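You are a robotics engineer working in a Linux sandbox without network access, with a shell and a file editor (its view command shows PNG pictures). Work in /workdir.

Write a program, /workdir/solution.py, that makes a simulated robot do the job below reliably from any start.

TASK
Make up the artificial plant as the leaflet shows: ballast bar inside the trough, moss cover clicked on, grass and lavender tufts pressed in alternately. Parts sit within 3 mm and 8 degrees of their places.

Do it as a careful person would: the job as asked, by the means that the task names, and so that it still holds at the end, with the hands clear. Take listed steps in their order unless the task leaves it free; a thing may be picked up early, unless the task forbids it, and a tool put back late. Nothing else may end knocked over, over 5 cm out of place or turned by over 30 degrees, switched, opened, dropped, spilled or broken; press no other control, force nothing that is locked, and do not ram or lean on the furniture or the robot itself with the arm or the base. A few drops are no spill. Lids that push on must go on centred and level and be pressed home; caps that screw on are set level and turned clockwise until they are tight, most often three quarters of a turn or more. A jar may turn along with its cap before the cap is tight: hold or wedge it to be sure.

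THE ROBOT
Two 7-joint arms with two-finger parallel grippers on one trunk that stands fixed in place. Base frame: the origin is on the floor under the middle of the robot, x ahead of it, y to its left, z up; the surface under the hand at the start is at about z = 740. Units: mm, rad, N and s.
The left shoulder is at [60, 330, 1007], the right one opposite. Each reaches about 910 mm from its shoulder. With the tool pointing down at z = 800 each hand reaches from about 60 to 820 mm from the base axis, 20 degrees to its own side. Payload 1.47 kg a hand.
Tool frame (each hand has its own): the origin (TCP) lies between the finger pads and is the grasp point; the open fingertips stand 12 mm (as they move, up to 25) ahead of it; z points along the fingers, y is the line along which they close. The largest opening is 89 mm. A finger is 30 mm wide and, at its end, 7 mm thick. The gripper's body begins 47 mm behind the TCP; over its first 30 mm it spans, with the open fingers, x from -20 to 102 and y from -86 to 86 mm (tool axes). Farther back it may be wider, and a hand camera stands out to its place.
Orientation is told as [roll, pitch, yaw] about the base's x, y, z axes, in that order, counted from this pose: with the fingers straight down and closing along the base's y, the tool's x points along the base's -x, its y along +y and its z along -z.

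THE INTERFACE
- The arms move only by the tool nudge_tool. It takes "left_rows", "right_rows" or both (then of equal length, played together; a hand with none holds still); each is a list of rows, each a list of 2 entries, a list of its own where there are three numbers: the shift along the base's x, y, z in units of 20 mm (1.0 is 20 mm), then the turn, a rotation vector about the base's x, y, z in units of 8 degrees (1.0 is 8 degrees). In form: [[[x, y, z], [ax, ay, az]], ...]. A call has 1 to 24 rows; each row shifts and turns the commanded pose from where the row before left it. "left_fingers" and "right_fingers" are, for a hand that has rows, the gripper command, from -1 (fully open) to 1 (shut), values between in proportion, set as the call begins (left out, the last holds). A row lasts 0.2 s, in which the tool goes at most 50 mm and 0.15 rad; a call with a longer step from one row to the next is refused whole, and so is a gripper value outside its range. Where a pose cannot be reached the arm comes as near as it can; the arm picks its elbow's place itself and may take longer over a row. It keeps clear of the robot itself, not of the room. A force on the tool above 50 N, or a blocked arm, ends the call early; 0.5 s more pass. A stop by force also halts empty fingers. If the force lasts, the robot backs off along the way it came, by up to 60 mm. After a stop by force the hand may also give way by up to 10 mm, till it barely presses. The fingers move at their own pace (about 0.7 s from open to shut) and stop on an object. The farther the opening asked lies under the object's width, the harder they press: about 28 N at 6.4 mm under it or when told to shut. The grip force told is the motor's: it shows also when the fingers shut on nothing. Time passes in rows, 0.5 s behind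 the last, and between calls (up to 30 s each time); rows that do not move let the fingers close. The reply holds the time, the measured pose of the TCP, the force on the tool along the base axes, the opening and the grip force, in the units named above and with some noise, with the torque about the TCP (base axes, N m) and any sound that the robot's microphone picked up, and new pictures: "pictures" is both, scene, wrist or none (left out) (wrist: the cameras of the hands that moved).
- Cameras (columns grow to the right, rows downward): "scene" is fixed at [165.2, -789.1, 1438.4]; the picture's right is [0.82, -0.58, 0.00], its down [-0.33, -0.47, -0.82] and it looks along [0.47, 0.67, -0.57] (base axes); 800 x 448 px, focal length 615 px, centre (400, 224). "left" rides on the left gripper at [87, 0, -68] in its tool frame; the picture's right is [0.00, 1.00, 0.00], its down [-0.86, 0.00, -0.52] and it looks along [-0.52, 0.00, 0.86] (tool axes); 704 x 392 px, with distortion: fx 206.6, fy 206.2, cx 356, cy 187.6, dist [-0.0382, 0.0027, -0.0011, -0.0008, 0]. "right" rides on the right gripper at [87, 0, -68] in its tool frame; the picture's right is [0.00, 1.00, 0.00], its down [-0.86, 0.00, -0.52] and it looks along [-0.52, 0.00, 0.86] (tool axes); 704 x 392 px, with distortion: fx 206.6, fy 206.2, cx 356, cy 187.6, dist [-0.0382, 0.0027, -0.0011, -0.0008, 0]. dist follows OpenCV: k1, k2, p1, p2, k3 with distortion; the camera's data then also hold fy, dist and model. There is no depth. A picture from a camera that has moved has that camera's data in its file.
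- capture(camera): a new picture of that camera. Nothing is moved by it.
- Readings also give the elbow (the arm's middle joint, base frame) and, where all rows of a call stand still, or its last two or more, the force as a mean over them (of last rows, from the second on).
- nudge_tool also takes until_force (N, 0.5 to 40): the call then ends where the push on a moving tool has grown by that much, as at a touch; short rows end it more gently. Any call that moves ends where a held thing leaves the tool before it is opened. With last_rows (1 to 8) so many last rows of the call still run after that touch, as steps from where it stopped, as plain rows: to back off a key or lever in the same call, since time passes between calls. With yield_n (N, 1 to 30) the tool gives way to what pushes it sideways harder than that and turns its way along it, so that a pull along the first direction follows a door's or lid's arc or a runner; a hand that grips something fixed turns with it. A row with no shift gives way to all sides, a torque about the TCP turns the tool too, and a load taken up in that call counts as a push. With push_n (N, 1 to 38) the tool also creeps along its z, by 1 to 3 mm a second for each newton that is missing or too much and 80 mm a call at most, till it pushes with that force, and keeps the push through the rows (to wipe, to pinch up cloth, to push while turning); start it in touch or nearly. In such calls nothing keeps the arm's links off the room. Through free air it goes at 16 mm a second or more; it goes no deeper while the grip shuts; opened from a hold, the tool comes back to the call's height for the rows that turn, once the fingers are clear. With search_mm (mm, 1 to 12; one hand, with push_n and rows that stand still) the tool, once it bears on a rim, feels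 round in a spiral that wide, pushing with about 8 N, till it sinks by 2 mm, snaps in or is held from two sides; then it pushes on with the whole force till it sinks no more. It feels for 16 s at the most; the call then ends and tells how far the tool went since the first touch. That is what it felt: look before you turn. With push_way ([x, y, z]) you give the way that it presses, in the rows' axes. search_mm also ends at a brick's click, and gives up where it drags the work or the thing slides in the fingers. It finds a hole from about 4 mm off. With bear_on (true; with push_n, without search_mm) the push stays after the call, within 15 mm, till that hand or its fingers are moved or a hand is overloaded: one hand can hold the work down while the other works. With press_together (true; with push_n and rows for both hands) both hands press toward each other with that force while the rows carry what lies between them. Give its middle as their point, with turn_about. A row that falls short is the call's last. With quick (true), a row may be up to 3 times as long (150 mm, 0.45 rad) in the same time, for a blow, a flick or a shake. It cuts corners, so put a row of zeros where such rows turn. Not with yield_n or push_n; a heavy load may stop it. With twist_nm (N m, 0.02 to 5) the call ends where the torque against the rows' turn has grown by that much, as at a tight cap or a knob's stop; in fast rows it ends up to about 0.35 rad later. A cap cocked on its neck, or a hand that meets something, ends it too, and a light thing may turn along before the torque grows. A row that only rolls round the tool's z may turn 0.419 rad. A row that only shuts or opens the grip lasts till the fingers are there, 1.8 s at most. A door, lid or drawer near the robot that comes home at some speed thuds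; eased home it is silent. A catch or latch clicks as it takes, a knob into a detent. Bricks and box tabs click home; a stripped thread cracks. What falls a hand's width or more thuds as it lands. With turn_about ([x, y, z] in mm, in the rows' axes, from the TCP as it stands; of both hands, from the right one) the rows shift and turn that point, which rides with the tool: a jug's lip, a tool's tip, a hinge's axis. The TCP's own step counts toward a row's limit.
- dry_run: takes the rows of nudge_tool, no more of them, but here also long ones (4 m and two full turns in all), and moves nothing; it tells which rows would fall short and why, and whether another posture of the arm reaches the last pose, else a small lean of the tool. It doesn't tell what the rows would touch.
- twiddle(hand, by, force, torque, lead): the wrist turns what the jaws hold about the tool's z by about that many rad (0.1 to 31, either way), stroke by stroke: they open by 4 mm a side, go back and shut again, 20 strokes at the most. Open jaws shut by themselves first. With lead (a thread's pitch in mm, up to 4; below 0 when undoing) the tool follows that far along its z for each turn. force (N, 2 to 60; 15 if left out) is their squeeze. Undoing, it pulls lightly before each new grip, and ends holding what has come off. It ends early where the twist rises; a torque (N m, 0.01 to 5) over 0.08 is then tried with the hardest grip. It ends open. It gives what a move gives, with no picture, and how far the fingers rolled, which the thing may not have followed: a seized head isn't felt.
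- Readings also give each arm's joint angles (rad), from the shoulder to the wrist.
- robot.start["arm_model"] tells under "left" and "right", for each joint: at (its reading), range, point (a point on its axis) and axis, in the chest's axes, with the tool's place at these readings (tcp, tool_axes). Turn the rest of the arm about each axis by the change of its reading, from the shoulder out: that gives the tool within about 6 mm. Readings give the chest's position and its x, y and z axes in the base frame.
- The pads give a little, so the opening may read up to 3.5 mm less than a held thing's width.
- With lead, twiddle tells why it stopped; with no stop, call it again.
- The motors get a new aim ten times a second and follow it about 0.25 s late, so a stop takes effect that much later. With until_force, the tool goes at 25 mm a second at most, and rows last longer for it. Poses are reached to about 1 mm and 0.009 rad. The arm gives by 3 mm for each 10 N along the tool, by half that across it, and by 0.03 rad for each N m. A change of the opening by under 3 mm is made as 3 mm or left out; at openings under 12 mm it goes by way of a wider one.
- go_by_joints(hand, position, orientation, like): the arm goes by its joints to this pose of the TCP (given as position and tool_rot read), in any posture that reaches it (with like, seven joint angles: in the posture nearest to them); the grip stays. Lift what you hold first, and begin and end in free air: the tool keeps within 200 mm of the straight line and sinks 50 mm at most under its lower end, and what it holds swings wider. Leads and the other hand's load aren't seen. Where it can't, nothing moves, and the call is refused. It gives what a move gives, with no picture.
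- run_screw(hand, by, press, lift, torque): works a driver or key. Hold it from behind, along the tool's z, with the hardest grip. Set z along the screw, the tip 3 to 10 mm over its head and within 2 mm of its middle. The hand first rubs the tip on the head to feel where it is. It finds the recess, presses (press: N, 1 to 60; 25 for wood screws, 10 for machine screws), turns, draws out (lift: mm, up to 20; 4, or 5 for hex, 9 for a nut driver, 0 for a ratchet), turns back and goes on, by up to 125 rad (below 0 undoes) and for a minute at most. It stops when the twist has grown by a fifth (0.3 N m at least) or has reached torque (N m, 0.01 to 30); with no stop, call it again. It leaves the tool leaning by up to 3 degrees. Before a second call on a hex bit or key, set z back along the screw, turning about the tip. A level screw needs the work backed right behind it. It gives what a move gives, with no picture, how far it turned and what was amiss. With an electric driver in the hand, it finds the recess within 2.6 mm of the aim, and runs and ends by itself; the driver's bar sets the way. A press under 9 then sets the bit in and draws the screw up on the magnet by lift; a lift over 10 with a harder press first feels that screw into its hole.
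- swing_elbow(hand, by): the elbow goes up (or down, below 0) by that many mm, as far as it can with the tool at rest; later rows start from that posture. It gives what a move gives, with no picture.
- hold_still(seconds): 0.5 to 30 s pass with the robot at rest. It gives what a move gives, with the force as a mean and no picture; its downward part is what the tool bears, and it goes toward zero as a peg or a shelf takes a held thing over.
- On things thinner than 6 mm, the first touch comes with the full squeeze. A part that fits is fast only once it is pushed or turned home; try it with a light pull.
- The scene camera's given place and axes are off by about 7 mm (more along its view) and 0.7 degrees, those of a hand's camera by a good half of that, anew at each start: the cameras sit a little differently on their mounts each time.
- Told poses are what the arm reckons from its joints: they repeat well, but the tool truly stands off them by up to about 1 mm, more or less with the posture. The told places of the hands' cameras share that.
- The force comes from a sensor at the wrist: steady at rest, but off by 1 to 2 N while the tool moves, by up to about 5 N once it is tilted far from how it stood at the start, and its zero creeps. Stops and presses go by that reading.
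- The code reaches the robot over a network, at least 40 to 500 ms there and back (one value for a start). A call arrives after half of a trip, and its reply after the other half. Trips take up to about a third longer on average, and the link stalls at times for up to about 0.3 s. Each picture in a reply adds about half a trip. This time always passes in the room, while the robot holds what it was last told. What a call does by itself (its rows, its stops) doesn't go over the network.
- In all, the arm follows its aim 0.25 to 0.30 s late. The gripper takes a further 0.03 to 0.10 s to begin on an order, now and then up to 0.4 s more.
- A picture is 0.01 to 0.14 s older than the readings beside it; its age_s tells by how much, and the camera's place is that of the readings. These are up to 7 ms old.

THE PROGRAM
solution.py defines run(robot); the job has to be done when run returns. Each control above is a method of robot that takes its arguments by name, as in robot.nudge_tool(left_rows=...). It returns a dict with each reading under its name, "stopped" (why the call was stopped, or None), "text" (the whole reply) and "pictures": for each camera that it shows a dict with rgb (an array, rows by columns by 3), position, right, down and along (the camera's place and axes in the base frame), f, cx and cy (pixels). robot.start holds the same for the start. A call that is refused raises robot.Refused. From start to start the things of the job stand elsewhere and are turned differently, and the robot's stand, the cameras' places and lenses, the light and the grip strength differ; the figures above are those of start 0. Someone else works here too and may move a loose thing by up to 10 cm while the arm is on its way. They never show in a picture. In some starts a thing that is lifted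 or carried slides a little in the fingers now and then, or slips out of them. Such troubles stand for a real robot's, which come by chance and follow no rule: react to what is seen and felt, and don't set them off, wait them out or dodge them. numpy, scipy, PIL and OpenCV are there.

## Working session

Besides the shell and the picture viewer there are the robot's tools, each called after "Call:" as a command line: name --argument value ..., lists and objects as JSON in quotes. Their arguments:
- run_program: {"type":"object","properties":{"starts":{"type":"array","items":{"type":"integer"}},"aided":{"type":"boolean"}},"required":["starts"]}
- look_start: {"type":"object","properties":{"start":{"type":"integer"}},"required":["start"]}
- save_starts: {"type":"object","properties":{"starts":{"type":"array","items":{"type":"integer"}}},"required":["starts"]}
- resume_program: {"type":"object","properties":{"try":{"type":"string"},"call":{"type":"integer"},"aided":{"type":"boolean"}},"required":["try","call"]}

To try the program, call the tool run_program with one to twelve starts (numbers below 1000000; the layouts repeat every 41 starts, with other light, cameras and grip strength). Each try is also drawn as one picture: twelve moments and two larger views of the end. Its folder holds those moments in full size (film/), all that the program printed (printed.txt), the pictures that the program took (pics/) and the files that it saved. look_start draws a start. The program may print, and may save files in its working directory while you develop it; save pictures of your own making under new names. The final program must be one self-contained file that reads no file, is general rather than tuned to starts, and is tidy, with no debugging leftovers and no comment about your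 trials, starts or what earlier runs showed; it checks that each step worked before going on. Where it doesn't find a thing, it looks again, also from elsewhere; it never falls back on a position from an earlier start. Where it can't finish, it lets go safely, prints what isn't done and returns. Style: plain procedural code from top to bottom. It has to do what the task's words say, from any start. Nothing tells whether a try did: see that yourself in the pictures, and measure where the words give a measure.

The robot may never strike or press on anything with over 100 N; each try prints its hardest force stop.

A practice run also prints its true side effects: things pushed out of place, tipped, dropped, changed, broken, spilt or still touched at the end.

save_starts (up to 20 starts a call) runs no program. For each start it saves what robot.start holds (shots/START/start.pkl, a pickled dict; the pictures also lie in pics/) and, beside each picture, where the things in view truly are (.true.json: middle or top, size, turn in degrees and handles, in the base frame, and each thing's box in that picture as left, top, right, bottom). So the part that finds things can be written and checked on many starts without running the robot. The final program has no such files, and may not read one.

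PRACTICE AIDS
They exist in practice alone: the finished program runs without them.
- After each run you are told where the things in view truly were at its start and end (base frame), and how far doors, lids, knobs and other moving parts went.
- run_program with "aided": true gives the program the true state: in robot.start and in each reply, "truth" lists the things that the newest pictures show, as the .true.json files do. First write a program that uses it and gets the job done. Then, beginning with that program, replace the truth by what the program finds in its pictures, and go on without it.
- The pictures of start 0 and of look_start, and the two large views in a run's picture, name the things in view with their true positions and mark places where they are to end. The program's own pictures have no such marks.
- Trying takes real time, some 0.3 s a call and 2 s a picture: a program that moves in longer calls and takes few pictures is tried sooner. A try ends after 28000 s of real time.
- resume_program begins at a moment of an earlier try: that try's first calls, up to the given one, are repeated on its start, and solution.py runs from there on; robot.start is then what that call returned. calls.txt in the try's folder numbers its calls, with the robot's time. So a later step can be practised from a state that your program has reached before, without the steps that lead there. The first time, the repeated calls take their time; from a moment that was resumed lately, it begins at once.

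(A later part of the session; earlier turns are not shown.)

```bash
        if space > least and (not best or cost < best[0]) and reachable(hand, position, axes, 636):
            best = cost, position, axes, opening
    return best


def examine(hand, tuft, axes):
    """Finds a tuft and its neighbours exactly, from two places over it."""
    middle = along(tuft, 45.0)
    axes = hand_down(bearing(axes[:, 0]))
    spot = at_height(middle - 55 * axes[:, 0], 870)
    aside = axes[:, 1] * np.sign(axes[:, 1] @ (shoulder(hand) - spot))
    views = [look_from(hand, spot + 90 * aside, axes), look_from(hand, spot, axes)]
    check_unmoved(views)
    found = [near for near in find_tufts(views, middle, (120, 120), 4) if near["score"] > 0.25]
    if not found:
        raise Setback(f"the {tuft['kind']} tuft is not where it was")
    for k, near in enumerate(found):
        if slope(near) < 1.0 and np.linalg.norm(along(near, 45.0) - middle) < 60:
            flat = abs(slope(near) - LYING_SLOPE) < 0.07 and abs(along(near, 45.0)[2] - 753) < 3
            if flat:
                direction = frame(UP, near["axes"][:, 0]) @ turn([0, -LYING_SLOPE, 0])[:, 0]
                near = tuft_at(near["kind"], at_height(along(near, 45.0), 753) - 45 * direction, direction)
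            found[k] = settle_tuft(near, views, (4, 2, 0, 0, 0, 0.05) if flat else (4, 2, 3, 0, 0.1, 0.05), 30, True)
    for near in found:
        gaps = [np.linalg.norm(along(known, 45.0) - along(near, 45.0)) for known in state["tufts"]]
        known = [k for k in np.argsort(gaps) if gaps[k] < 45 and not any(state["tufts"][k] is seen for seen in found)]
        if known:
            state["tufts"].pop(known[0])
        state["tufts"].append(near)
    state["tufts"] = [known for known in state["tufts"] if known is not tuft]
    note("examine", *[show(t) for t in found])  # DEBUG
    return min(found, key=lambda near: np.linalg.norm(along(near, 45.0) - middle) + 50 * (near["kind"] != tuft["kind"]))


def choose_tuft(kind):
    """The tuft to take next, the hand to take it with, whether by its collar, and the least room for the fingers."""
    for least in (1.5, -4):
        for by_collar, kinds in ((True, [kind]), (False, [kind]), (False, KINDS)):
            options = [(grip[0] + 20 * (tuft["score"] < 0.25), tuft, hand)
                       for tuft in state["tufts"] if tuft["kind"] in kinds and (by_collar or not tuft.get("moved"))
                       for hand in (["left"] if by_collar else HANDS)
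                       for grip in [tuft_grip(hand, tuft, by_collar, least=least)] if grip]
            if options and (len(kinds) == 1 or least < 0):
                return *min(options, key=lambda option: option[0])[1:], by_collar, least
    raise Setback(f"no {kind} tuft can be taken")


def fetch_tuft(kind):
    """Takes a tuft of this kind by its collar with the left hand, first laying it out in the open if need be."""
    examined = None
    for _ in range(8):
        if not any(tuft["kind"] == kind for tuft in state["tufts"]):
            raise Setback(f"no {kind} tuft is to be seen")
        tuft, hand, by_collar, least = choose_tuft(kind)
        _, position, axes, opening = tuft_grip(hand, tuft, by_collar, least=least)
        note("chosen", show(tuft), hand, by_collar, least, _, opening)  # DEBUG
        park(OTHER[hand])
        if not examined or examined[0] is not tuft or examined[1] != hand:
            examined = examine(hand, tuft, axes), hand
            grip = tuft_grip(hand, examined[0], by_collar, least=least)
            if not grip or examined[0]["kind"] != tuft["kind"]:
                continue
            tuft, (_, position, axes, opening) = examined[0], grip
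        grasp(hand, tuft, position, axes, opening, (10, 23) if by_collar else (24, 36))
        held = state["held"][hand]
        direction = unit(held["axes"][:, 0] * (1, 0, 1))
        state["held"][hand] = tuft_at(held["kind"], held["origin"] * (1, 0, 1), direction)
        state["held"][hand]["axes"] = np.roll(frame(direction, np.cross((0, 0, -1), direction)), 1, axis=1)
        nudge(hand, 25 * UP, step=8)
        if by_collar:
            return
        put_down(hand)
        state["tufts"][-1].update(score=1.0, moved=True)
    raise Setback(f"no {kind} tuft could be taken by its collar")


def hand_over():
    """Passes the tuft from the left hand to the right, which takes it by the head, end on."""
    held = state["held"]["left"]
    direction = unit(UP - 0.47 * level(np.pi / 2))
    shown = {"origin": MEETING["origin"], "axes": np.roll(frame(direction, np.cross(level(np.pi / 2), direction)), 1, axis=1)}
    travel("left", *hand_pose(held, shown), step=35)
    tuft = absolute(held, *pose("left"))
    facing = frame(-direction, -shown["axes"][:, 2])
    views = []
    for spin in (-80, 0):
        travel("right", along(shown, 150.0), facing @ turn([0, 0, spin * DEG]))
        views.append(look("right"))
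        blot(views[-1], pose("left")[0] + hand_shape(14)[:40] @ pose("left")[1].T, 0) if False else None
    check_hold("left")
    seen = settle_tuft(tuft, views, (3, 2, 3, 0, 0.12, 0.02), COLLAR_HOLD, True)
    note("offered", within(tuft, along(seen, 66.0)) - (66, 0, 0), turn_of(tuft["axes"].T @ seen["axes"]) / DEG, seen["score"])  # DEBUG
    keep("offered", tuft=tuft, seen=seen, views=views, left=pose("left"))  # DEBUG
    facing = frame(-seen["axes"][:, 0], -seen["axes"][:, 2])
    move("right", along(seen, 125.0), facing, opening=58, rest=2)
    if not move("right", along(seen, float(CROWN_HOLD)), step=6, until_force=5):
        raise Setback("the right hand met the tuft before its fingers were round it")
    width = set_fingers("right", 0)
    note("received", width, state["reading"]["right_ft_force"])  # DEBUG
    if not 24 < width < 36:
        raise Setback("the right hand did not get hold of the tuft")
    state["held"] = {"left": None, "right": relative(seen, *pose("right"))}
    set_fingers("left", 45)
    position, axes = state["aim"]["left"]
    watching = hand_down(np.pi / 2, -55 * DEG)
    eye = along(seen, 15.0) + SHOWN_OFF * level(np.pi / 2) + 10 * UP
    back = position - 30 * axes[:, 2]
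    play("left", line((position, axes), (back, axes), 10) + line((back, axes), (eye - watching @ CAMERA, watching), 20))
    play("left", [], opening=OPEN, rest=2)


def inspect_held():
    """Finds how the tuft sits in the right hand, which turns it round before the left camera."""
    position, axes = state["aim"]["right"]
    views = []
    for spin in (0, -85, -170):
        move("right", position, axes @ turn([0, 0, spin * DEG]))
        view = look("left")
        place, spun = pose("right")
        views.append(dict(view, eye=(view["eye"] - place) @ spun, axes=spun.T @ view["axes"]))
    rough = settle_tuft(state["held"]["right"], views, (5, 3, 3, 0, 0.08, 0.08), HEAD_HOLD, False)
    held = fit_outline(rough, views, collar_outline, "green", (3, 3, 3, 0, 0.06, 0.06), (1.5, 1, 0.7), slack=3)
    note("inspect", held["origin"], along(held, 66.0), held["fit"], rough["score"], rough["origin"])  # DEBUG
    keep("inspect", guess=state["held"]["right"], held=held, views=views, right=pose("right"))  # DEBUG
    if held["fit"] < 0.7:
        raise Setback("the tuft's peg is not to be made out")
    state["held"]["right"] = held


def planting_pose(planter, number, held):
    """The right hand's pose with the tuft upright and its tip at a socket's mouth; None if it cannot get there."""
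    socket, options = on(planter, SOCKETS[number]), []
    leaflet = [state["things"][name] for name in state["things"] if name == "leaflet"]
    for heading in bearing(planter["axes"][:, 0]) + np.array([0, np.pi]):
        axes = hand_down(heading)
        axes = turn(swing(axes @ held["axes"][:, 0], UP)) @ axes
        position = socket - axes @ held["origin"]
        if reachable("right", position + 15 * UP, axes, 632) and room(position - SEATED * UP, axes, 50, leaflet) > 4:
            options.append((abs(wrap(heading - outward("right", socket))), position, axes))
    return min(options, key=lambda option: option[0])[1:] if options else None


def find_socket(number):
    """Sets the planter by its rings, seen from right over this socket."""
    planter = state["things"]["planter"]
    target = planting_pose(planter, number, state["held"]["right"])
    if target is None:
        raise Setback("the socket is out of reach")
    position, axes = target
    view = look_from("right", position - 80 * unit(at_height(axes[:, 0], 0)) + 60 * UP, axes)
    blot(view, body(absolute(state["held"]["right"], *pose("right"))))
    seen = fit_rings(planter, [view], (6, 6, 0, 0, 0, 0.01))
    note("socket", number, within(planter, seen["origin"]), seen["rings"], seen["error"])  # DEBUG
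    if number not in seen["rings"] or seen["error"] > 1 or set(seen["rings"]) & set(state["planted"]):
        raise Setback("the planter is not where it was")
    state["things"]["planter"] = seen


def press_in(number):
    """Lowers the peg into its socket, feeling round for the hole if it misses, and presses it till it snaps."""
    position, axes = planting_pose(state["things"]["planter"], number, state["held"]["right"])
    travel("right", position, axes, step=30)
    move("right", position + 8 * UP, step=15, rest=1)
    aim = position - (pose("right")[0] - state["aim"]["right"][0]) * (1, 1, 0)
    state["heard"] = []
    for offset in [np.zeros(3)] + [2.5 * level(k * np.pi / 3) for k in (0, 3, 1, 4, 2, 5)]:
        move("right", aim + offset + 5 * UP, step=4)
        move("right", aim + offset - (SEATED - 3) * UP, step=1.5, until_force=4)
        depth = position[2] - pose("right")[0][2]
        note("peg", depth, pose("right")[0] - position, state["reading"]["right_ft_force"])  # DEBUG
        if depth > 5:
            break
        nudge("right", 6 * UP, step=4)
    else:
        raise Setback("the peg does not find its socket")
    for force in (17, 24, 32):
        if not snapped():
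            play("right", [], rest=6, push_n=force)
            note("press", force, state["heard"], pose("right")[0] - position, state["reading"]["right_ft_force"])  # DEBUG
    state["aim"]["right"] = pose("right")
    if not snapped():
        raise Setback("the tuft does not snap in")
    state["planted"].append(number)
    release("right", 50)


def plant(number):
    fetch_tuft(KINDS[number % 2])
    hand_over()
    inspect_held()
    park("left")
    find_socket(number)
    press_in(number)


def clear_round_planter():
    """Moves the planter into the open if a socket is out of reach or its tufts would stand in a hand's way."""
    planter = state["things"]["planter"]
    upright = {"origin": np.array([0.0, 0.0, CROWN_HOLD]), "axes": frame(level(0), -UP) @ turn([0, 0, 0])}
    upright = tuft_at("grass", (0, 0, CROWN_HOLD), -UP)
    in_reach = all(stretch("right", on(planter, SOCKETS[number]) + 90 * UP, DOWN_POSE) < 615
                   and planting_pose(planter, number, upright) for number in (0, 3, 6))
    grown = planted(range(7))
    hindered = False
    for tuft in state["tufts"]:
        if distance(planter, along(tuft, 45.0)) < 150:
            best = tuft_grip("left", tuft, True, others(tuft) + grown, least=5)
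            hindered |= not best
    note("planter", in_reach, hindered)  # DEBUG
    if hindered or not in_reach:
        shift_box("planter")
E
cat > src/k_run.py <<'E'

# ---------------------------------------------------------------- the job

def begin(robot):
    start = robot.start
    state.update(robot=robot, reading=start, heard=[], chest=np.array(start["chest position"], float),
                 table={}, things={}, tufts=[], planted=[], parts=["trough", "bar", "cover"], surveys=0,
                 dice=np.random.default_rng(0))
    state["arms"] = {hand: {key: np.array(value, float) for key, value in start["arm_model"][hand].items()}
                     for hand in HANDS}
    state["aim"] = {hand: pose(hand) for hand in HANDS}
    state["mount"] = {hand: np.zeros(6) for hand in HANDS}
    state["held"] = {hand: None for hand in HANDS}


def free_hands():
    """Puts down what the hands hold, and takes them up and out of the way."""
    for hand in ("right", "left"):
        state["aim"][hand] = pose(hand)
        if gap(hand) < 6:
            state["held"][hand] = None
        if not state["held"][hand]:
            release(hand, min(gap(hand) + 16, OPEN))
            park(hand)
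    for hand in HANDS:
        if state["held"][hand]:
            put_down(hand)
            park(hand)


def persist(step, *arguments):
    """Does a step; after a setback frees the hands, looks the table over and tries again."""
    for attempt in range(3):
        try:
            if attempt:
                free_hands()
                survey()
            note("STEP", step.__name__, arguments, attempt)  # DEBUG
            return step(*arguments)
        except Setback as setback:
            print(f"Setback: {setback}.")
            reason = setback
    raise reason


def run(robot):
    begin(robot)
    try:
        for hand in HANDS:
            by_joints(hand, np.array([400, 260 * SIDE[hand], 1030.0]), hand_down(0.0, 12 * DEG))
        persist(survey)
        persist(calibrate, "right", "cover")
        persist(put_bar_in)
        persist(click_cover_on)
        persist(clear_round_planter)
        park("right")
        persist(calibrate, "left", "planter")
        persist(survey)
        for number in (0, 2, 4, 6, 1, 3, 5):
            persist(plant, number)
    except Setback as setback:
        print(f"Not finished: {setback}.")
    free_hands()
    note("END", len(state["planted"]))  # DEBUG
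E
cat > dev/debug.py <<'E'


import pickle, time
np.set_printoptions(precision=2, suppress=True, linewidth=200)
KEPT = []
def note(*items):
    print(f"{state['reading']['time']:.0f}", *[f"{i:.2f}" if isinstance(i, float) else i for i in items], flush=True)
def show(t):
    if t["kind"] in KINDS:
        return f"<{t['kind'][0]} {along(t,45.).round(1)} h{bearing(t['axes'][:,0])/DEG:.0f} s{slope(t)/DEG:.0f} q{t.get('score',0):.2f}>"
    return f"<{t['kind']} {t['origin'].round(1)} h{bearing(t['axes'][:,0])/DEG:.1f}>"
def keep(tag, **data):
    if "views" in data:
        data["views"] = [dict(v, classes={}, tint=v["tint"].astype(np.float16)) for v in data["views"]]
    KEPT.append(1)
    data.update(tag=tag, mount=dict(state["mount"]), truth=state["reading"].get("truth"))
    if len(KEPT) <= 6:
        pickle.dump(data, open(f"keep_{len(KEPT):02d}_{tag}.pkl", "wb"))
E
cat > dev/build.py <<'E'
import glob,sys
s=''.join(open(f).read()+'\n' for f in sorted(glob.glob('/workdir/src/*.py'))).rstrip()+'\n'
if 'final' in sys.argv: s=''.join(l for l in s.splitlines(True) if not l.rstrip().endswith('# DEBUG'))
else: s+=open('/workdir/dev/debug.py').read()
for extra in [a for a in sys.argv[1:] if a.endswith('.py')]: s+=open(extra).read()
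open('/workdir/solution.py','w').write(s); compile(s,'solution.py','exec'); print(len(s.splitlines()),'lines')
E
sed -i 's/^import cv2$/import itertools\n\nimport cv2/' src/a_head.py
sed -i "s|open('/tmp/S.py','w').write(build())|open('/tmp/S.py','w').write(build()+open('/workdir/dev/debug.py').read())|" dev/lib.py
python3 dev/build.py && python3 -c "import solution"
```

```text
1486 lines
```

```bash
cd /workdir && wc -l src/*.py dev/debug.py && cat src/a_head.py src/b_arm.py
```

```text
   81 src/a_head.py
  165 src/b_arm.py
  237 src/c_see.py
   48 src/d_rings.py
  162 src/e_tufts.py
  121 src/f_room.py
   93 src/g_survey.py
  146 src/h_grip.py
   90 src/i_parts.py
  251 src/j_plant.py
   64 src/k_run.py
   18 dev/debug.py
 1476 total
"""Makes up the artificial plant: ballast bar into the trough, moss cover clicked on, then
four grass tufts and three lavender tufts pressed into alternate sockets.

A lying tuft is taken up by its collar with one hand and passed to the other, which holds it
by the head and presses it in from above. Lengths are in mm and angles in rad, in the base frame.
"""
import itertools

import cv2
import numpy as np
from scipy import ndimage
from scipy.optimize import least_squares
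from scipy.spatial.transform import Rotation

HANDS = ("left", "right")
SIDE = {"left": 1.0, "right": -1.0}
OTHER = {"left": "right", "right": "left"}
DEG = np.pi / 180
UP = np.array([0.0, 0.0, 1.0])
DOWN_POSE = np.diag([-1.0, 1.0, -1.0])
ELBOW_UP = np.array([0.0, 0.1, 0.0, 1.9, 0.0, 1.1, 0.0])
TABLE = 740.0
OPEN = 88.8

state = {}


class Setback(Exception):
    """A step did not work out; the hands are freed, the table is looked over and it is tried again."""


# ---------------------------------------------------------------- geometry

def unit(v):
    v = np.asarray(v, float)
    return v / np.linalg.norm(v, axis=-1, keepdims=True)


def turn(vector):
    return cv2.Rodrigues(np.asarray(vector, float))[0]


def turn_of(matrix):
    return Rotation.from_matrix(matrix).as_rotvec()


def level(angle):
    return np.array([np.cos(angle), np.sin(angle), 0.0])


def bearing(v):
    return np.arctan2(v[1], v[0])


def wrap(angle, period=2 * np.pi):
    return (angle + period / 2) % period - period / 2


def at_height(point, z):
    return np.array([point[0], point[1], z], float)


def frame(z, x):
    """Axes with the given z, and with x as near as possible to the given x."""
    z = unit(z)
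    x = unit(x - z * np.dot(x, z))
    return np.column_stack([x, np.cross(z, x), z])


def swing(a, b):
    """Rotation vector of the shortest turn from direction a to direction b."""
    axis = np.cross(a, b)
    size = np.linalg.norm(axis)
    return axis * np.arctan2(size, np.dot(a, b)) / size if size > 1e-9 else np.zeros(3)


def hand_down(heading, pitch=0.0, roll=0.0):
    """Fingers down, camera towards the heading; pitch swings the fingertips towards the camera."""
    return frame(-UP, level(heading)) @ turn([0, pitch, 0]) @ turn([roll, 0, 0])


# ---------------------------------------------------------------- the arms

def shoulder(hand):
    return state["chest"] + state["arms"][hand]["point"][1]


def forward(hand, joints):
    """Tool position, tool axes, and each joint's point and axis at these joint angles."""
    model = state["arms"][hand]
    spin, shift, points, axes = np.eye(3), state["chest"], [], []
    for point, axis, angle in zip(model["point"], model["axis"], joints - model["at"]):
        points.append(spin @ point + shift)
        axes.append(spin @ axis)
        spin = spin @ turn(axis * angle)
        shift = points[-1] - spin @ point
    return spin @ model["tcp"] + shift, spin @ model["tool_axes"].T, np.array(points), np.array(axes)


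def inverse(hand, position, axes, seed=None):
    """Joint angles (the last one not wrapped) for a pose, or None where it is out of reach."""
    limits = state["arms"][hand]["range"][:6]
    joints = ELBOW_UP.copy() if seed is None else np.array(seed, float)
    for count in range(30):
        tcp, now, points, spins = forward(hand, joints)
        error = np.r_[(position - tcp) / 300, turn_of(axes @ now.T)]
        if np.linalg.norm(error) < 0.003 and (seed is not None or count > 5):
            return joints
        jacobian = np.vstack([np.cross(spins, tcp - points).T / 300, spins.T])
        back = jacobian.T @ np.linalg.inv(jacobian @ jacobian.T + 0.001 * np.eye(6))
        step = back @ error
        if seed is None and count < 12:
            step -= 0.5 * joints[2] * (np.eye(7) - back @ jacobian)[:, 2]
        joints += step / max(1.0, np.abs(step).max() / 0.5)
        joints[:6] = np.clip(joints[:6], limits[:, 0], limits[:, 1])
    return None


def stretch(hand, position, axes):
    """About how far the wrist is from the shoulder at this pose; the arm is straight at 644."""
    reach = position - 247 * axes[:, 2] - shoulder(hand)
    along = reach @ axes[:, 2]
    return np.hypot(along, np.sqrt(reach @ reach - along ** 2) - 76)


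def reachable(hand, position, axes, limit=634):
    if not 300 < stretch(hand, position, axes) < limit:
        return False
    joints = inverse(hand, position, axes)
    return joints is not None and abs(wrap(joints[6])) < 2.88


def pose(hand):
    reading = state["reading"]
    tilt = Rotation.from_euler("xyz", reading[hand + "_tool_rot"]).as_matrix()
    return np.array(reading[hand + "_position"], float), tilt @ DOWN_POSE


def gap(hand):
    return state["reading"][hand + "_finger_gap"]


def take_in(reply):
    state["reading"] = reply
    state["heard"] += [line for line in reply["text"].splitlines() if line.startswith("heard")]
    return reply


def check_hold(hand):
    if state["held"][hand] and gap(hand) < 6:
        raise Setback(f"the {state['held'][hand]['kind']} slipped out of the {hand} hand")


def play(hand, poses, opening=None, rest=0, **options):
    """Runs the hand through the poses, one a row. Tells whether it got through them all."""
    position, axes = state["aim"][hand]
    rows = []
    for next_position, next_axes in poses:
        rows.append([((next_position - position) / 20).tolist(),
                     (turn_of(next_axes @ axes.T) / (8 * DEG)).tolist()])
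        position, axes = next_position, next_axes
    rows += [[[0, 0, 0], [0, 0, 0]]] * rest
    if opening is not None:
        options[hand + "_fingers"] = float(np.clip(1 - 2 * opening / OPEN, -1, 1))
    for first in range(0, len(rows), 24):
        reply = take_in(state["robot"].nudge_tool(**{hand + "_rows": rows[first:first + 24]}, **options))
        if reply["stopped"]:
            state["aim"][hand] = pose(hand)
            check_hold(hand)
            return False
    state["aim"][hand] = position, axes
    return True


def line(start, end, step, whole_turns=0):
    """Evenly spaced poses on the straight way between two poses."""
    (p0, r0), (p1, r1) = start, end
    lean = swing(r0[:, 2], r1[:, 2])
    twist = turn_of((turn(lean) @ r0).T @ r1)[2] + 2 * np.pi * whole_turns
    angle = np.hypot(np.linalg.norm(lean), twist)
    count = int(max(1, np.ceil(np.linalg.norm(p1 - p0) / step), np.ceil(angle / 0.14)))
    return [(p0 + (p1 - p0) * t, turn(lean * t) @ r0 @ turn([0, 0, twist * t]))
            for t in np.arange(1, count + 1) / count]


def route(hand, start, end, step=45):
    """The straight way between two poses, with the wrist turning the way round that its last joint allows."""
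    poses = line(start, end, step)
    if np.linalg.norm(turn_of(end[1] @ start[1].T)) > 0.5:
        joints = np.array(state["reading"][hand + "_joint angles"], float)
        for on_the_way in [start] + poses:
            found = inverse(hand, *on_the_way, seed=joints)
            joints = joints if found is None else found
        if abs(joints[6]) > np.pi:
            _, now, _, spins = forward(hand, joints)
            poses = line(start, end, step, -np.sign(joints[6] * (spins[6] @ now[:, 2])))
    return poses


def move(hand, position, axes=None, step=45, **options):
    start = state["aim"][hand]
    end = np.array(position, float), start[1] if axes is None else axes
    return play(hand, route(hand, start, end, step), **options)


def nudge(hand, shift, step=45, **options):
    return move(hand, state["aim"][hand][0] + shift, step=step, **options)


def set_fingers(hand, opening):
    play(hand, [], opening=opening, rest=5)
    return gap(hand)


def arrived(hand):
    """Tells whether the hand is where it was sent; if it is not, later moves start where it is."""
    (position, axes), (aim, aim_axes) = pose(hand), state["aim"][hand]
    if np.linalg.norm(position - aim) < 3.5 and np.linalg.norm(turn_of(axes @ aim_axes.T)) < 0.035:
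        return True
    state["aim"][hand] = position, axes
    return False


def by_joints(hand, position, axes):
    """Goes to a pose in free air with the elbow up, whatever posture the arm is in."""
    joints = inverse(hand, position, axes)
    if joints is None:
        return False
    joints[6] = wrap(joints[6])
    angles = Rotation.from_matrix(axes @ DOWN_POSE).as_euler("xyz")
    try:
        take_in(state["robot"].go_by_joints(hand=hand, position=position.tolist(),
                                            orientation=angles.tolist(), like=joints.tolist()))
    except state["robot"].Refused:
        return False
    state["aim"][hand] = position, axes
    return arrived(hand)


def overhead(hand, position, axes, height):
    """The point over a position at that height, drawn in towards the shoulder as reach demands."""
    point = at_height(position, max(height, position[2]))
    inward = unit(at_height(shoulder(hand) - point, 0))
    while stretch(hand, point, axes) > 636:
        point = point + 3 * inward
    return point
```

```bash
cd /workdir && cat src/c_see.py src/d_rings.py
```

```text
# ---------------------------------------------------------------- pictures

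# A colour is (log red/green, log blue/green, log green), each counted from the table's own.
# It belongs to a class where every row (three weights and an offset) comes out above zero.
COLOURS = {
    "table": [(25, 0, 0, 2), (-25, 0, 0, 2), (0, 18, 0, 2), (0, -18, 0, 2)],
    "trough": [(7, 7, 0, -0.95), (0, 20, 0, 0), (-12, 12, -2.4, 0.4), (0, -12, 0, 4.8)],
    "bar": [(10, 0, 0, -1), (0, 20, 0, 1.4), (12, -12, 2.4, -0.2)],
    "cover": [(20, 0, 0, -0.8), (-25, 0, 0, 6.3), (3, -5, 0, -1)],
    "margin": [(10, 0, 0, -1), (0, 20, 0, 1.4), (0, 0, 5, 0.5)],
    "rack": [(7, 0, 0, -1.5), (0, -15, 0, 0.3)],
    "green": [(-20, 0, 0, 1.5), (0, -7, 0, -1)],
    "blade": [(-20, 0, 0, 1.5), (0, -4, 0, -2.2)],
    "bloom": [(10, 0, 0, -1.5), (0, 8, 0, -2.6)],
}
OWN_FINGERS = np.array([(0, 392), (110, 290), (205, 222), (250, 207), (304, 207), (296, 310), (416, 310),
                        (408, 207), (462, 207), (507, 222), (602, 290), (704, 392)])


def study(hand, picture):
    """Turns a hand camera's picture into a view: its place, its lens and its colours."""
    light = np.log(cv2.GaussianBlur(picture["rgb"].astype(np.float32), (0, 0), 0.7) + 6)
    view = {"hand": hand, "eye": np.array(picture["position"], float),
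            "axes": np.array([picture["right"], picture["down"], picture["along"]], float).T,
            "lens": (picture["f"], picture["fy"], picture["cx"], picture["cy"], *picture["dist"]),
            "tint": np.dstack([light[..., 0] - light[..., 1], light[..., 2] - light[..., 1], light[..., 1]]),
            "hidden": cv2.fillPoly(np.zeros(light.shape[:2], np.uint8), [OWN_FINGERS], 1), "classes": {}}
    if hand not in state["table"]:
        rows, columns, seen = pixels(view, ground(np.array([550.0, 0.0]), (200, 450), TABLE, 10))
        state["table"][hand] = np.median(view["tint"][rows[seen], columns[seen]], axis=0)
    view["tint"] -= state["table"][hand]
    return view


def look(hand):
    play(hand, [], rest=1)
    view = study(hand, state["robot"].capture(camera=hand)["pictures"][hand])
    if "leaflet" in state["things"]:
        blot(view, body(state["things"]["leaflet"]))
    return view


def camera(view, extra=0):
    """The camera's place and axes, corrected for how it really sits on its mount."""
    mount = state["mount"][view["hand"]] + extra
    return view["eye"] + view["axes"] @ mount[:3], view["axes"] @ turn(mount[3:])


def project(view, points, extra=0):
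    eye, axes = camera(view, extra)
    fx, fy, cx, cy, k1, k2, p1, p2, k3 = view["lens"]
    local = (points - eye) @ axes
    depth = np.maximum(local[..., 2], 1.0)
    x, y = local[..., 0] / depth, local[..., 1] / depth
    r = np.minimum(x * x + y * y, 6)
    scale = 1 + r * (k1 + r * (k2 + r * k3))
    return np.stack([cx + fx * (x * scale + 2 * p1 * x * y + p2 * (r + 2 * x * x)),
                     cy + fy * (y * scale + 2 * p2 * x * y + p1 * (r + 2 * y * y))], axis=-1)


def pixels(view, points, extra=0):
    """Row and column of each point, and whether the view shows that place."""
    height, width = view["hidden"].shape
    spot = np.rint(project(view, points, extra)).astype(int)
    rows, columns = spot[..., 1].clip(0, height - 1), spot[..., 0].clip(0, width - 1)
    return rows, columns, (rows == spot[..., 1]) & (columns == spot[..., 0]) & (view["hidden"][rows, columns] == 0)


def sample(image, spots):
    return ndimage.map_coordinates(image, [spots[..., 1], spots[..., 0]], order=1, mode="nearest")


def likeness(view, colour):
    """From -1 to 1 for each pixel: how well it fits a class of colour."""
    if colour == "planter":
        return np.max([likeness(view, part) for part in ("trough", "cover", "green", "bloom")], axis=0)
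    if colour not in view["classes"]:
        tests = np.array(COLOURS[colour], np.float32)
        view["classes"][colour] = (view["tint"] @ tests[:, :3].T + tests[:, 3]).min(axis=2).clip(-1, 1)
    return view["classes"][colour]


def blot(view, points, margin=2):
    """Marks what these points cover in the view as hidden."""
    eye, axes = camera(view)
    points = points[unit(points - eye) @ axes[:, 2] > 0.4]
    if len(points):
        hull = cv2.convexHull(np.rint(project(view, points)).astype(np.int32))
        cv2.fillConvexPoly(view["hidden"], hull, 1)
        cv2.polylines(view["hidden"], [hull], True, 1, 2 * margin + 1)


def ground(middle, half, z, step):
    x, y = (middle[k] + np.arange(-half[k], half[k] + step / 2, step) for k in (0, 1))
    return np.stack(np.broadcast_arrays(x[:, None], y[None, :], float(z)), axis=-1)


def evidence(views, colour, points):
    """How well each point fits a class of colour, as a mean over the views that show it."""
    total, count = np.zeros((2, *points.shape[:-1]))
    for view in views:
        rows, columns, seen = pixels(view, points)
        total += likeness(view, colour)[rows, columns] * seen
        count += seen
    return total / np.maximum(count, 1)


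# ---------------------------------------------------------------- finding the box-shaped things

# A thing has a kind, an origin and axes whose x runs along it. The origin of a box is the middle
# of its top, that of a tuft the tip of its peg. The planter is the trough with its cover on; the
# margin is the white strip at the foot of the leaflet.
SIZE = {"trough": (292, 58, 50), "bar": (200, 30, 28), "cover": (292, 58, 9.5), "planter": (292, 58, 59.5),
        "rack": (210, 96, 17), "margin": (420, 24, 5), "leaflet": (440, 305, 40)}
TOP = {"trough": 790.0, "bar": 768.0, "cover": 757.0, "planter": 799.5, "rack": 757.0, "margin": 745.0}
WORK_MIDDLE, WORK_HALF = np.array([580.0, 0.0]), (380, 720)


def on(thing, local):
    return thing["origin"] + np.asarray(local, float) @ thing["axes"].T


def within(thing, points):
    return (points - thing["origin"]) @ thing["axes"]


def shifted(thing, change):
    """The thing after a shift and a turn along and about its own axes."""
    return dict(thing, origin=on(thing, change[:3]), axes=thing["axes"] @ turn(change[3:]))


def lattice(spans, spacing):
    ticks = [np.linspace(low, high, 2 + int((high - low) / spacing)) for low, high in spans]
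    return np.stack(np.meshgrid(*ticks), axis=-1).reshape(-1, 3)


def body(thing):
    """Points all over a thing, a tuft's leaves included."""
    if thing["kind"] in KINDS:
        return on(thing, [(s, r * np.cos(a), r * np.sin(a)) for a in np.arange(8) * np.pi / 4
                          for s, r in ((0, 4), (12, 8), (32, 9), (55, 22), (80, 23), (92, 12))])
    length, width, depth = SIZE[thing["kind"]]
    return on(thing, lattice([(-length / 2, length / 2), (-width / 2, width / 2), (-depth, 0)], 30))


def apart(a, b):
    """How far the ends of one place of a box are from those of another, either way round."""
    ends = [(-SIZE[a["kind"]][0] / 2, 0, 0), (SIZE[a["kind"]][0] / 2, 0, 0)]
    return min(np.linalg.norm((on(a, ends) - on(b, order))[:, :2], axis=1).max() for order in (ends, ends[::-1]))


def spot_box(kind, views, middle=WORK_MIDDLE, half=WORK_HALF, top=None):
    """The best match for a rectangle of this kind's size and colour, or None where there is none."""
    step, (length, width, _) = 4, SIZE[kind]
    points = ground(middle, half, top or TOP[kind], step)
    plan = evidence(views, kind, points).astype(np.float32)
    offsets = ground((0, 0), [step * (length // 2 // step + 8)] * 2, 0, step)
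    best, found = 0.9, None
    for heading in np.arange(0, 180, 3) * DEG:
        axes = frame(UP, level(heading))
        beyond = (np.abs(offsets @ axes)[..., :2] - (length / 2, width / 2)).max(axis=2)
        inside, around = np.clip(0.5 - beyond / step, 0, 1), (beyond > 6) & (beyond < 22)
        match = cv2.filter2D(plan, -1, np.float32(inside / inside.sum() - around / around.sum()),
                             borderType=cv2.BORDER_CONSTANT)
        if match.max() > best:
            best = match.max()
            found = {"kind": kind, "origin": points.reshape(-1, 3)[match.argmax()], "axes": axes}
    return found


def box_outline(thing, eye):
    """Points on the edges that bound the box as seen from the eye, and the way outward from each."""
    half = np.array(SIZE[thing["kind"]]) / 2
    middle = np.array([0, 0, -half[2]])
    sight = within(thing, eye) - middle
    points, outward = [], []
    for along, a, b in ((0, 1, 2), (1, 2, 0), (2, 0, 1)):
        for side_a, side_b in ((-1, -1), (-1, 1), (1, -1), (1, 1)):
            if (side_a * sight[a] > half[a]) != (side_b * sight[b] > half[b]):
                run = np.arange(3 - half[along], half[along] - 2, 5 if along == 0 else 1.5)
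                edge = np.zeros((len(run), 3))
                edge[:, along], edge[:, a], edge[:, b] = run, side_a * half[a], side_b * half[b]
                normal = unit(np.cross(np.eye(3)[along], edge[0] - sight))
                points.append(edge + middle)
                outward.append(np.tile(normal * np.sign(normal @ edge[0]), (len(run), 1)))
    return np.vstack(points), np.vstack(outward)


def fit_outline(thing, views, outline, colour, leeway, blurs=(4, 2, 1, 0.7), slack=0):
    """Moves a thing till its outline lies on the border of its colour in all the views.

    leeway tells how far it may be off along and about its own axes, slack how far the camera may
    be off sideways. The result carries the share of its outline that was found, as "fit".
    """
    leeway = np.r_[leeway, slack, slack, 0, 0, 0, 0]
    free, change = leeway > 0, np.zeros(12)
    for blur in blurs:
        now, edges, shown, found = shifted(thing, change[:6]), [], 0, 0
        for view in views:
            eye = camera(view)[0]
            local, outward = outline(now, eye)
            pixel = np.linalg.norm(on(now, local) - eye, axis=1)[:, None] / view["lens"][0]
            reach = outward * pixel * (1.5 + blur)
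            inner, outer = (pixels(view, on(now, local + side * reach), change[6:]) for side in (-1, 1))
            image, seen = likeness(view, colour), inner[2] & outer[2]
            clear = seen & (image[inner[:2]] > 0) & (image[outer[:2]] < 0)
            shown, found = shown + seen.sum(), found + clear.sum()
            edges.append((view, cv2.GaussianBlur(image, (0, 0), blur), local[clear if blur < 2 else seen]))

        def misfit(values):
            change[free] = values * leeway[free]
            moved = shifted(thing, change[:6])
            return np.concatenate([sample(image, project(view, on(moved, local), change[6:]))
                                   for view, image, local in edges] + [0.5 * values])

        misfit(least_squares(misfit, change[free] / leeway[free], loss="soft_l1", f_scale=0.4, max_nfev=25).x)
    return dict(shifted(thing, change[:6]), fit=found / max(shown, 40))


def find_box(kind, views, near=None):
    """Finds a box lying flat: anywhere, or within a hand's width of where it was."""
    if near is None:
        rough = spot_box(kind, views)
    else:
        rough = spot_box(kind, views, near["origin"], (300, 300), near["origin"][2])
    return rough and fit_outline(rough, views, box_outline, kind, (10, 10, 0, 0, 0, 0.1))


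def find_leaflet(views):
    """The leaflet as a slab that leans back from the line on which it stands, or None."""
    strip = spot_box("margin", views, np.array([820.0, 0.0]), (200, 560))
    if strip is None:
        return None
    back = strip["axes"][:, 1] * np.sign(strip["axes"][0, 1])
    middle = at_height(strip["origin"] - 14 * back, TABLE) + 148 * (0.89 * UP + 0.45 * back)
    return {"kind": "leaflet", "origin": middle, "axes": frame(0.45 * UP - 0.89 * back, strip["axes"][:, 0])}

# ---------------------------------------------------------------- sockets and camera mounts

SOCKETS = np.array([(39.0 * k, 0.0, 0.0) for k in range(-3, 4)])
MOUNT_LEEWAY = np.array([5, 5, 5, 0.01, 0.01, 0.01])


def find_rings(view, cover):
    """The numbers of the open sockets that the view shows, and the pixel of each one's pale ring."""
    step = 0.5
    patch, core = ground((0, 0), (24, 24), 0, step), ground((0, 0), (11, 11), 0, step)
    radius, sector = np.linalg.norm(core, axis=2), np.arctan2(core[..., 1], core[..., 0]) // (np.pi / 3)
    ring, moss = (radius > 5) & (radius < 8), (radius > 8) & (radius <= 11)
    numbers, spots = [], []
    for number, socket in enumerate(SOCKETS):
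        light = np.exp(sample(view["tint"][..., 2], project(view, on(cover, socket + patch))))
        match = cv2.matchTemplate(light, np.float32(ring / ring.sum() - moss / moss.sum()), cv2.TM_CCORR)
        i, j = np.add(np.unravel_index(match[1:-1, 1:-1].argmax(), np.subtract(match.shape, 2)), 1)
        window = light[i:i + len(core), j:j + len(core)]
        contrast = min(window[ring & (sector == k)].mean() / window[moss & (sector == k)].mean() for k in range(-3, 3))
        if contrast < 1.12 or match[i, j] < match.max():
            continue
        fine = [(b - a) / (4 * top - 2 * a - 2 * b) for a, top, b in (match[i - 1:i + 2, j], match[i, j - 1:j + 2])]
        middle = socket + patch[i + len(core) // 2, j + len(core) // 2] + step * np.r_[fine, 0]
        if pixels(view, on(cover, middle + core))[2].all():
            numbers.append(number)
            spots.append(project(view, on(cover, middle)))
    return numbers, np.reshape(spots, (-1, 2))


def fit_rings(cover, views, leeway, with_mount=False):
    """Moves the cover, and if asked the camera on its mount, till the rings are where they are seen.

    The result carries the numbers of the "rings", their mean "error" in pixels and the change of "mount".
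    """
    sightings = [(view, *find_rings(view, cover)) for view in views]
    count = sum(len(numbers) for _, numbers, _ in sightings)
    scale = np.r_[leeway, MOUNT_LEEWAY * with_mount]

    def misfit(values):
        moved = shifted(cover, (values * scale)[:6])
        return np.concatenate([(project(view, on(moved, SOCKETS[numbers]), (values * scale)[6:]) - spots).ravel()
                               for view, numbers, spots in sightings] + [0.5 * values])

    best = least_squares(misfit, np.zeros(12), loss="soft_l1")
    error = np.sqrt(np.sum(best.fun[:2 * count] ** 2) / max(count, 1))
    rings = [number for _, numbers, _ in sightings for number in numbers]
    return dict(shifted(cover, (best.x * scale)[:6]), rings=rings, error=error, mount=(best.x * scale)[6:])
```

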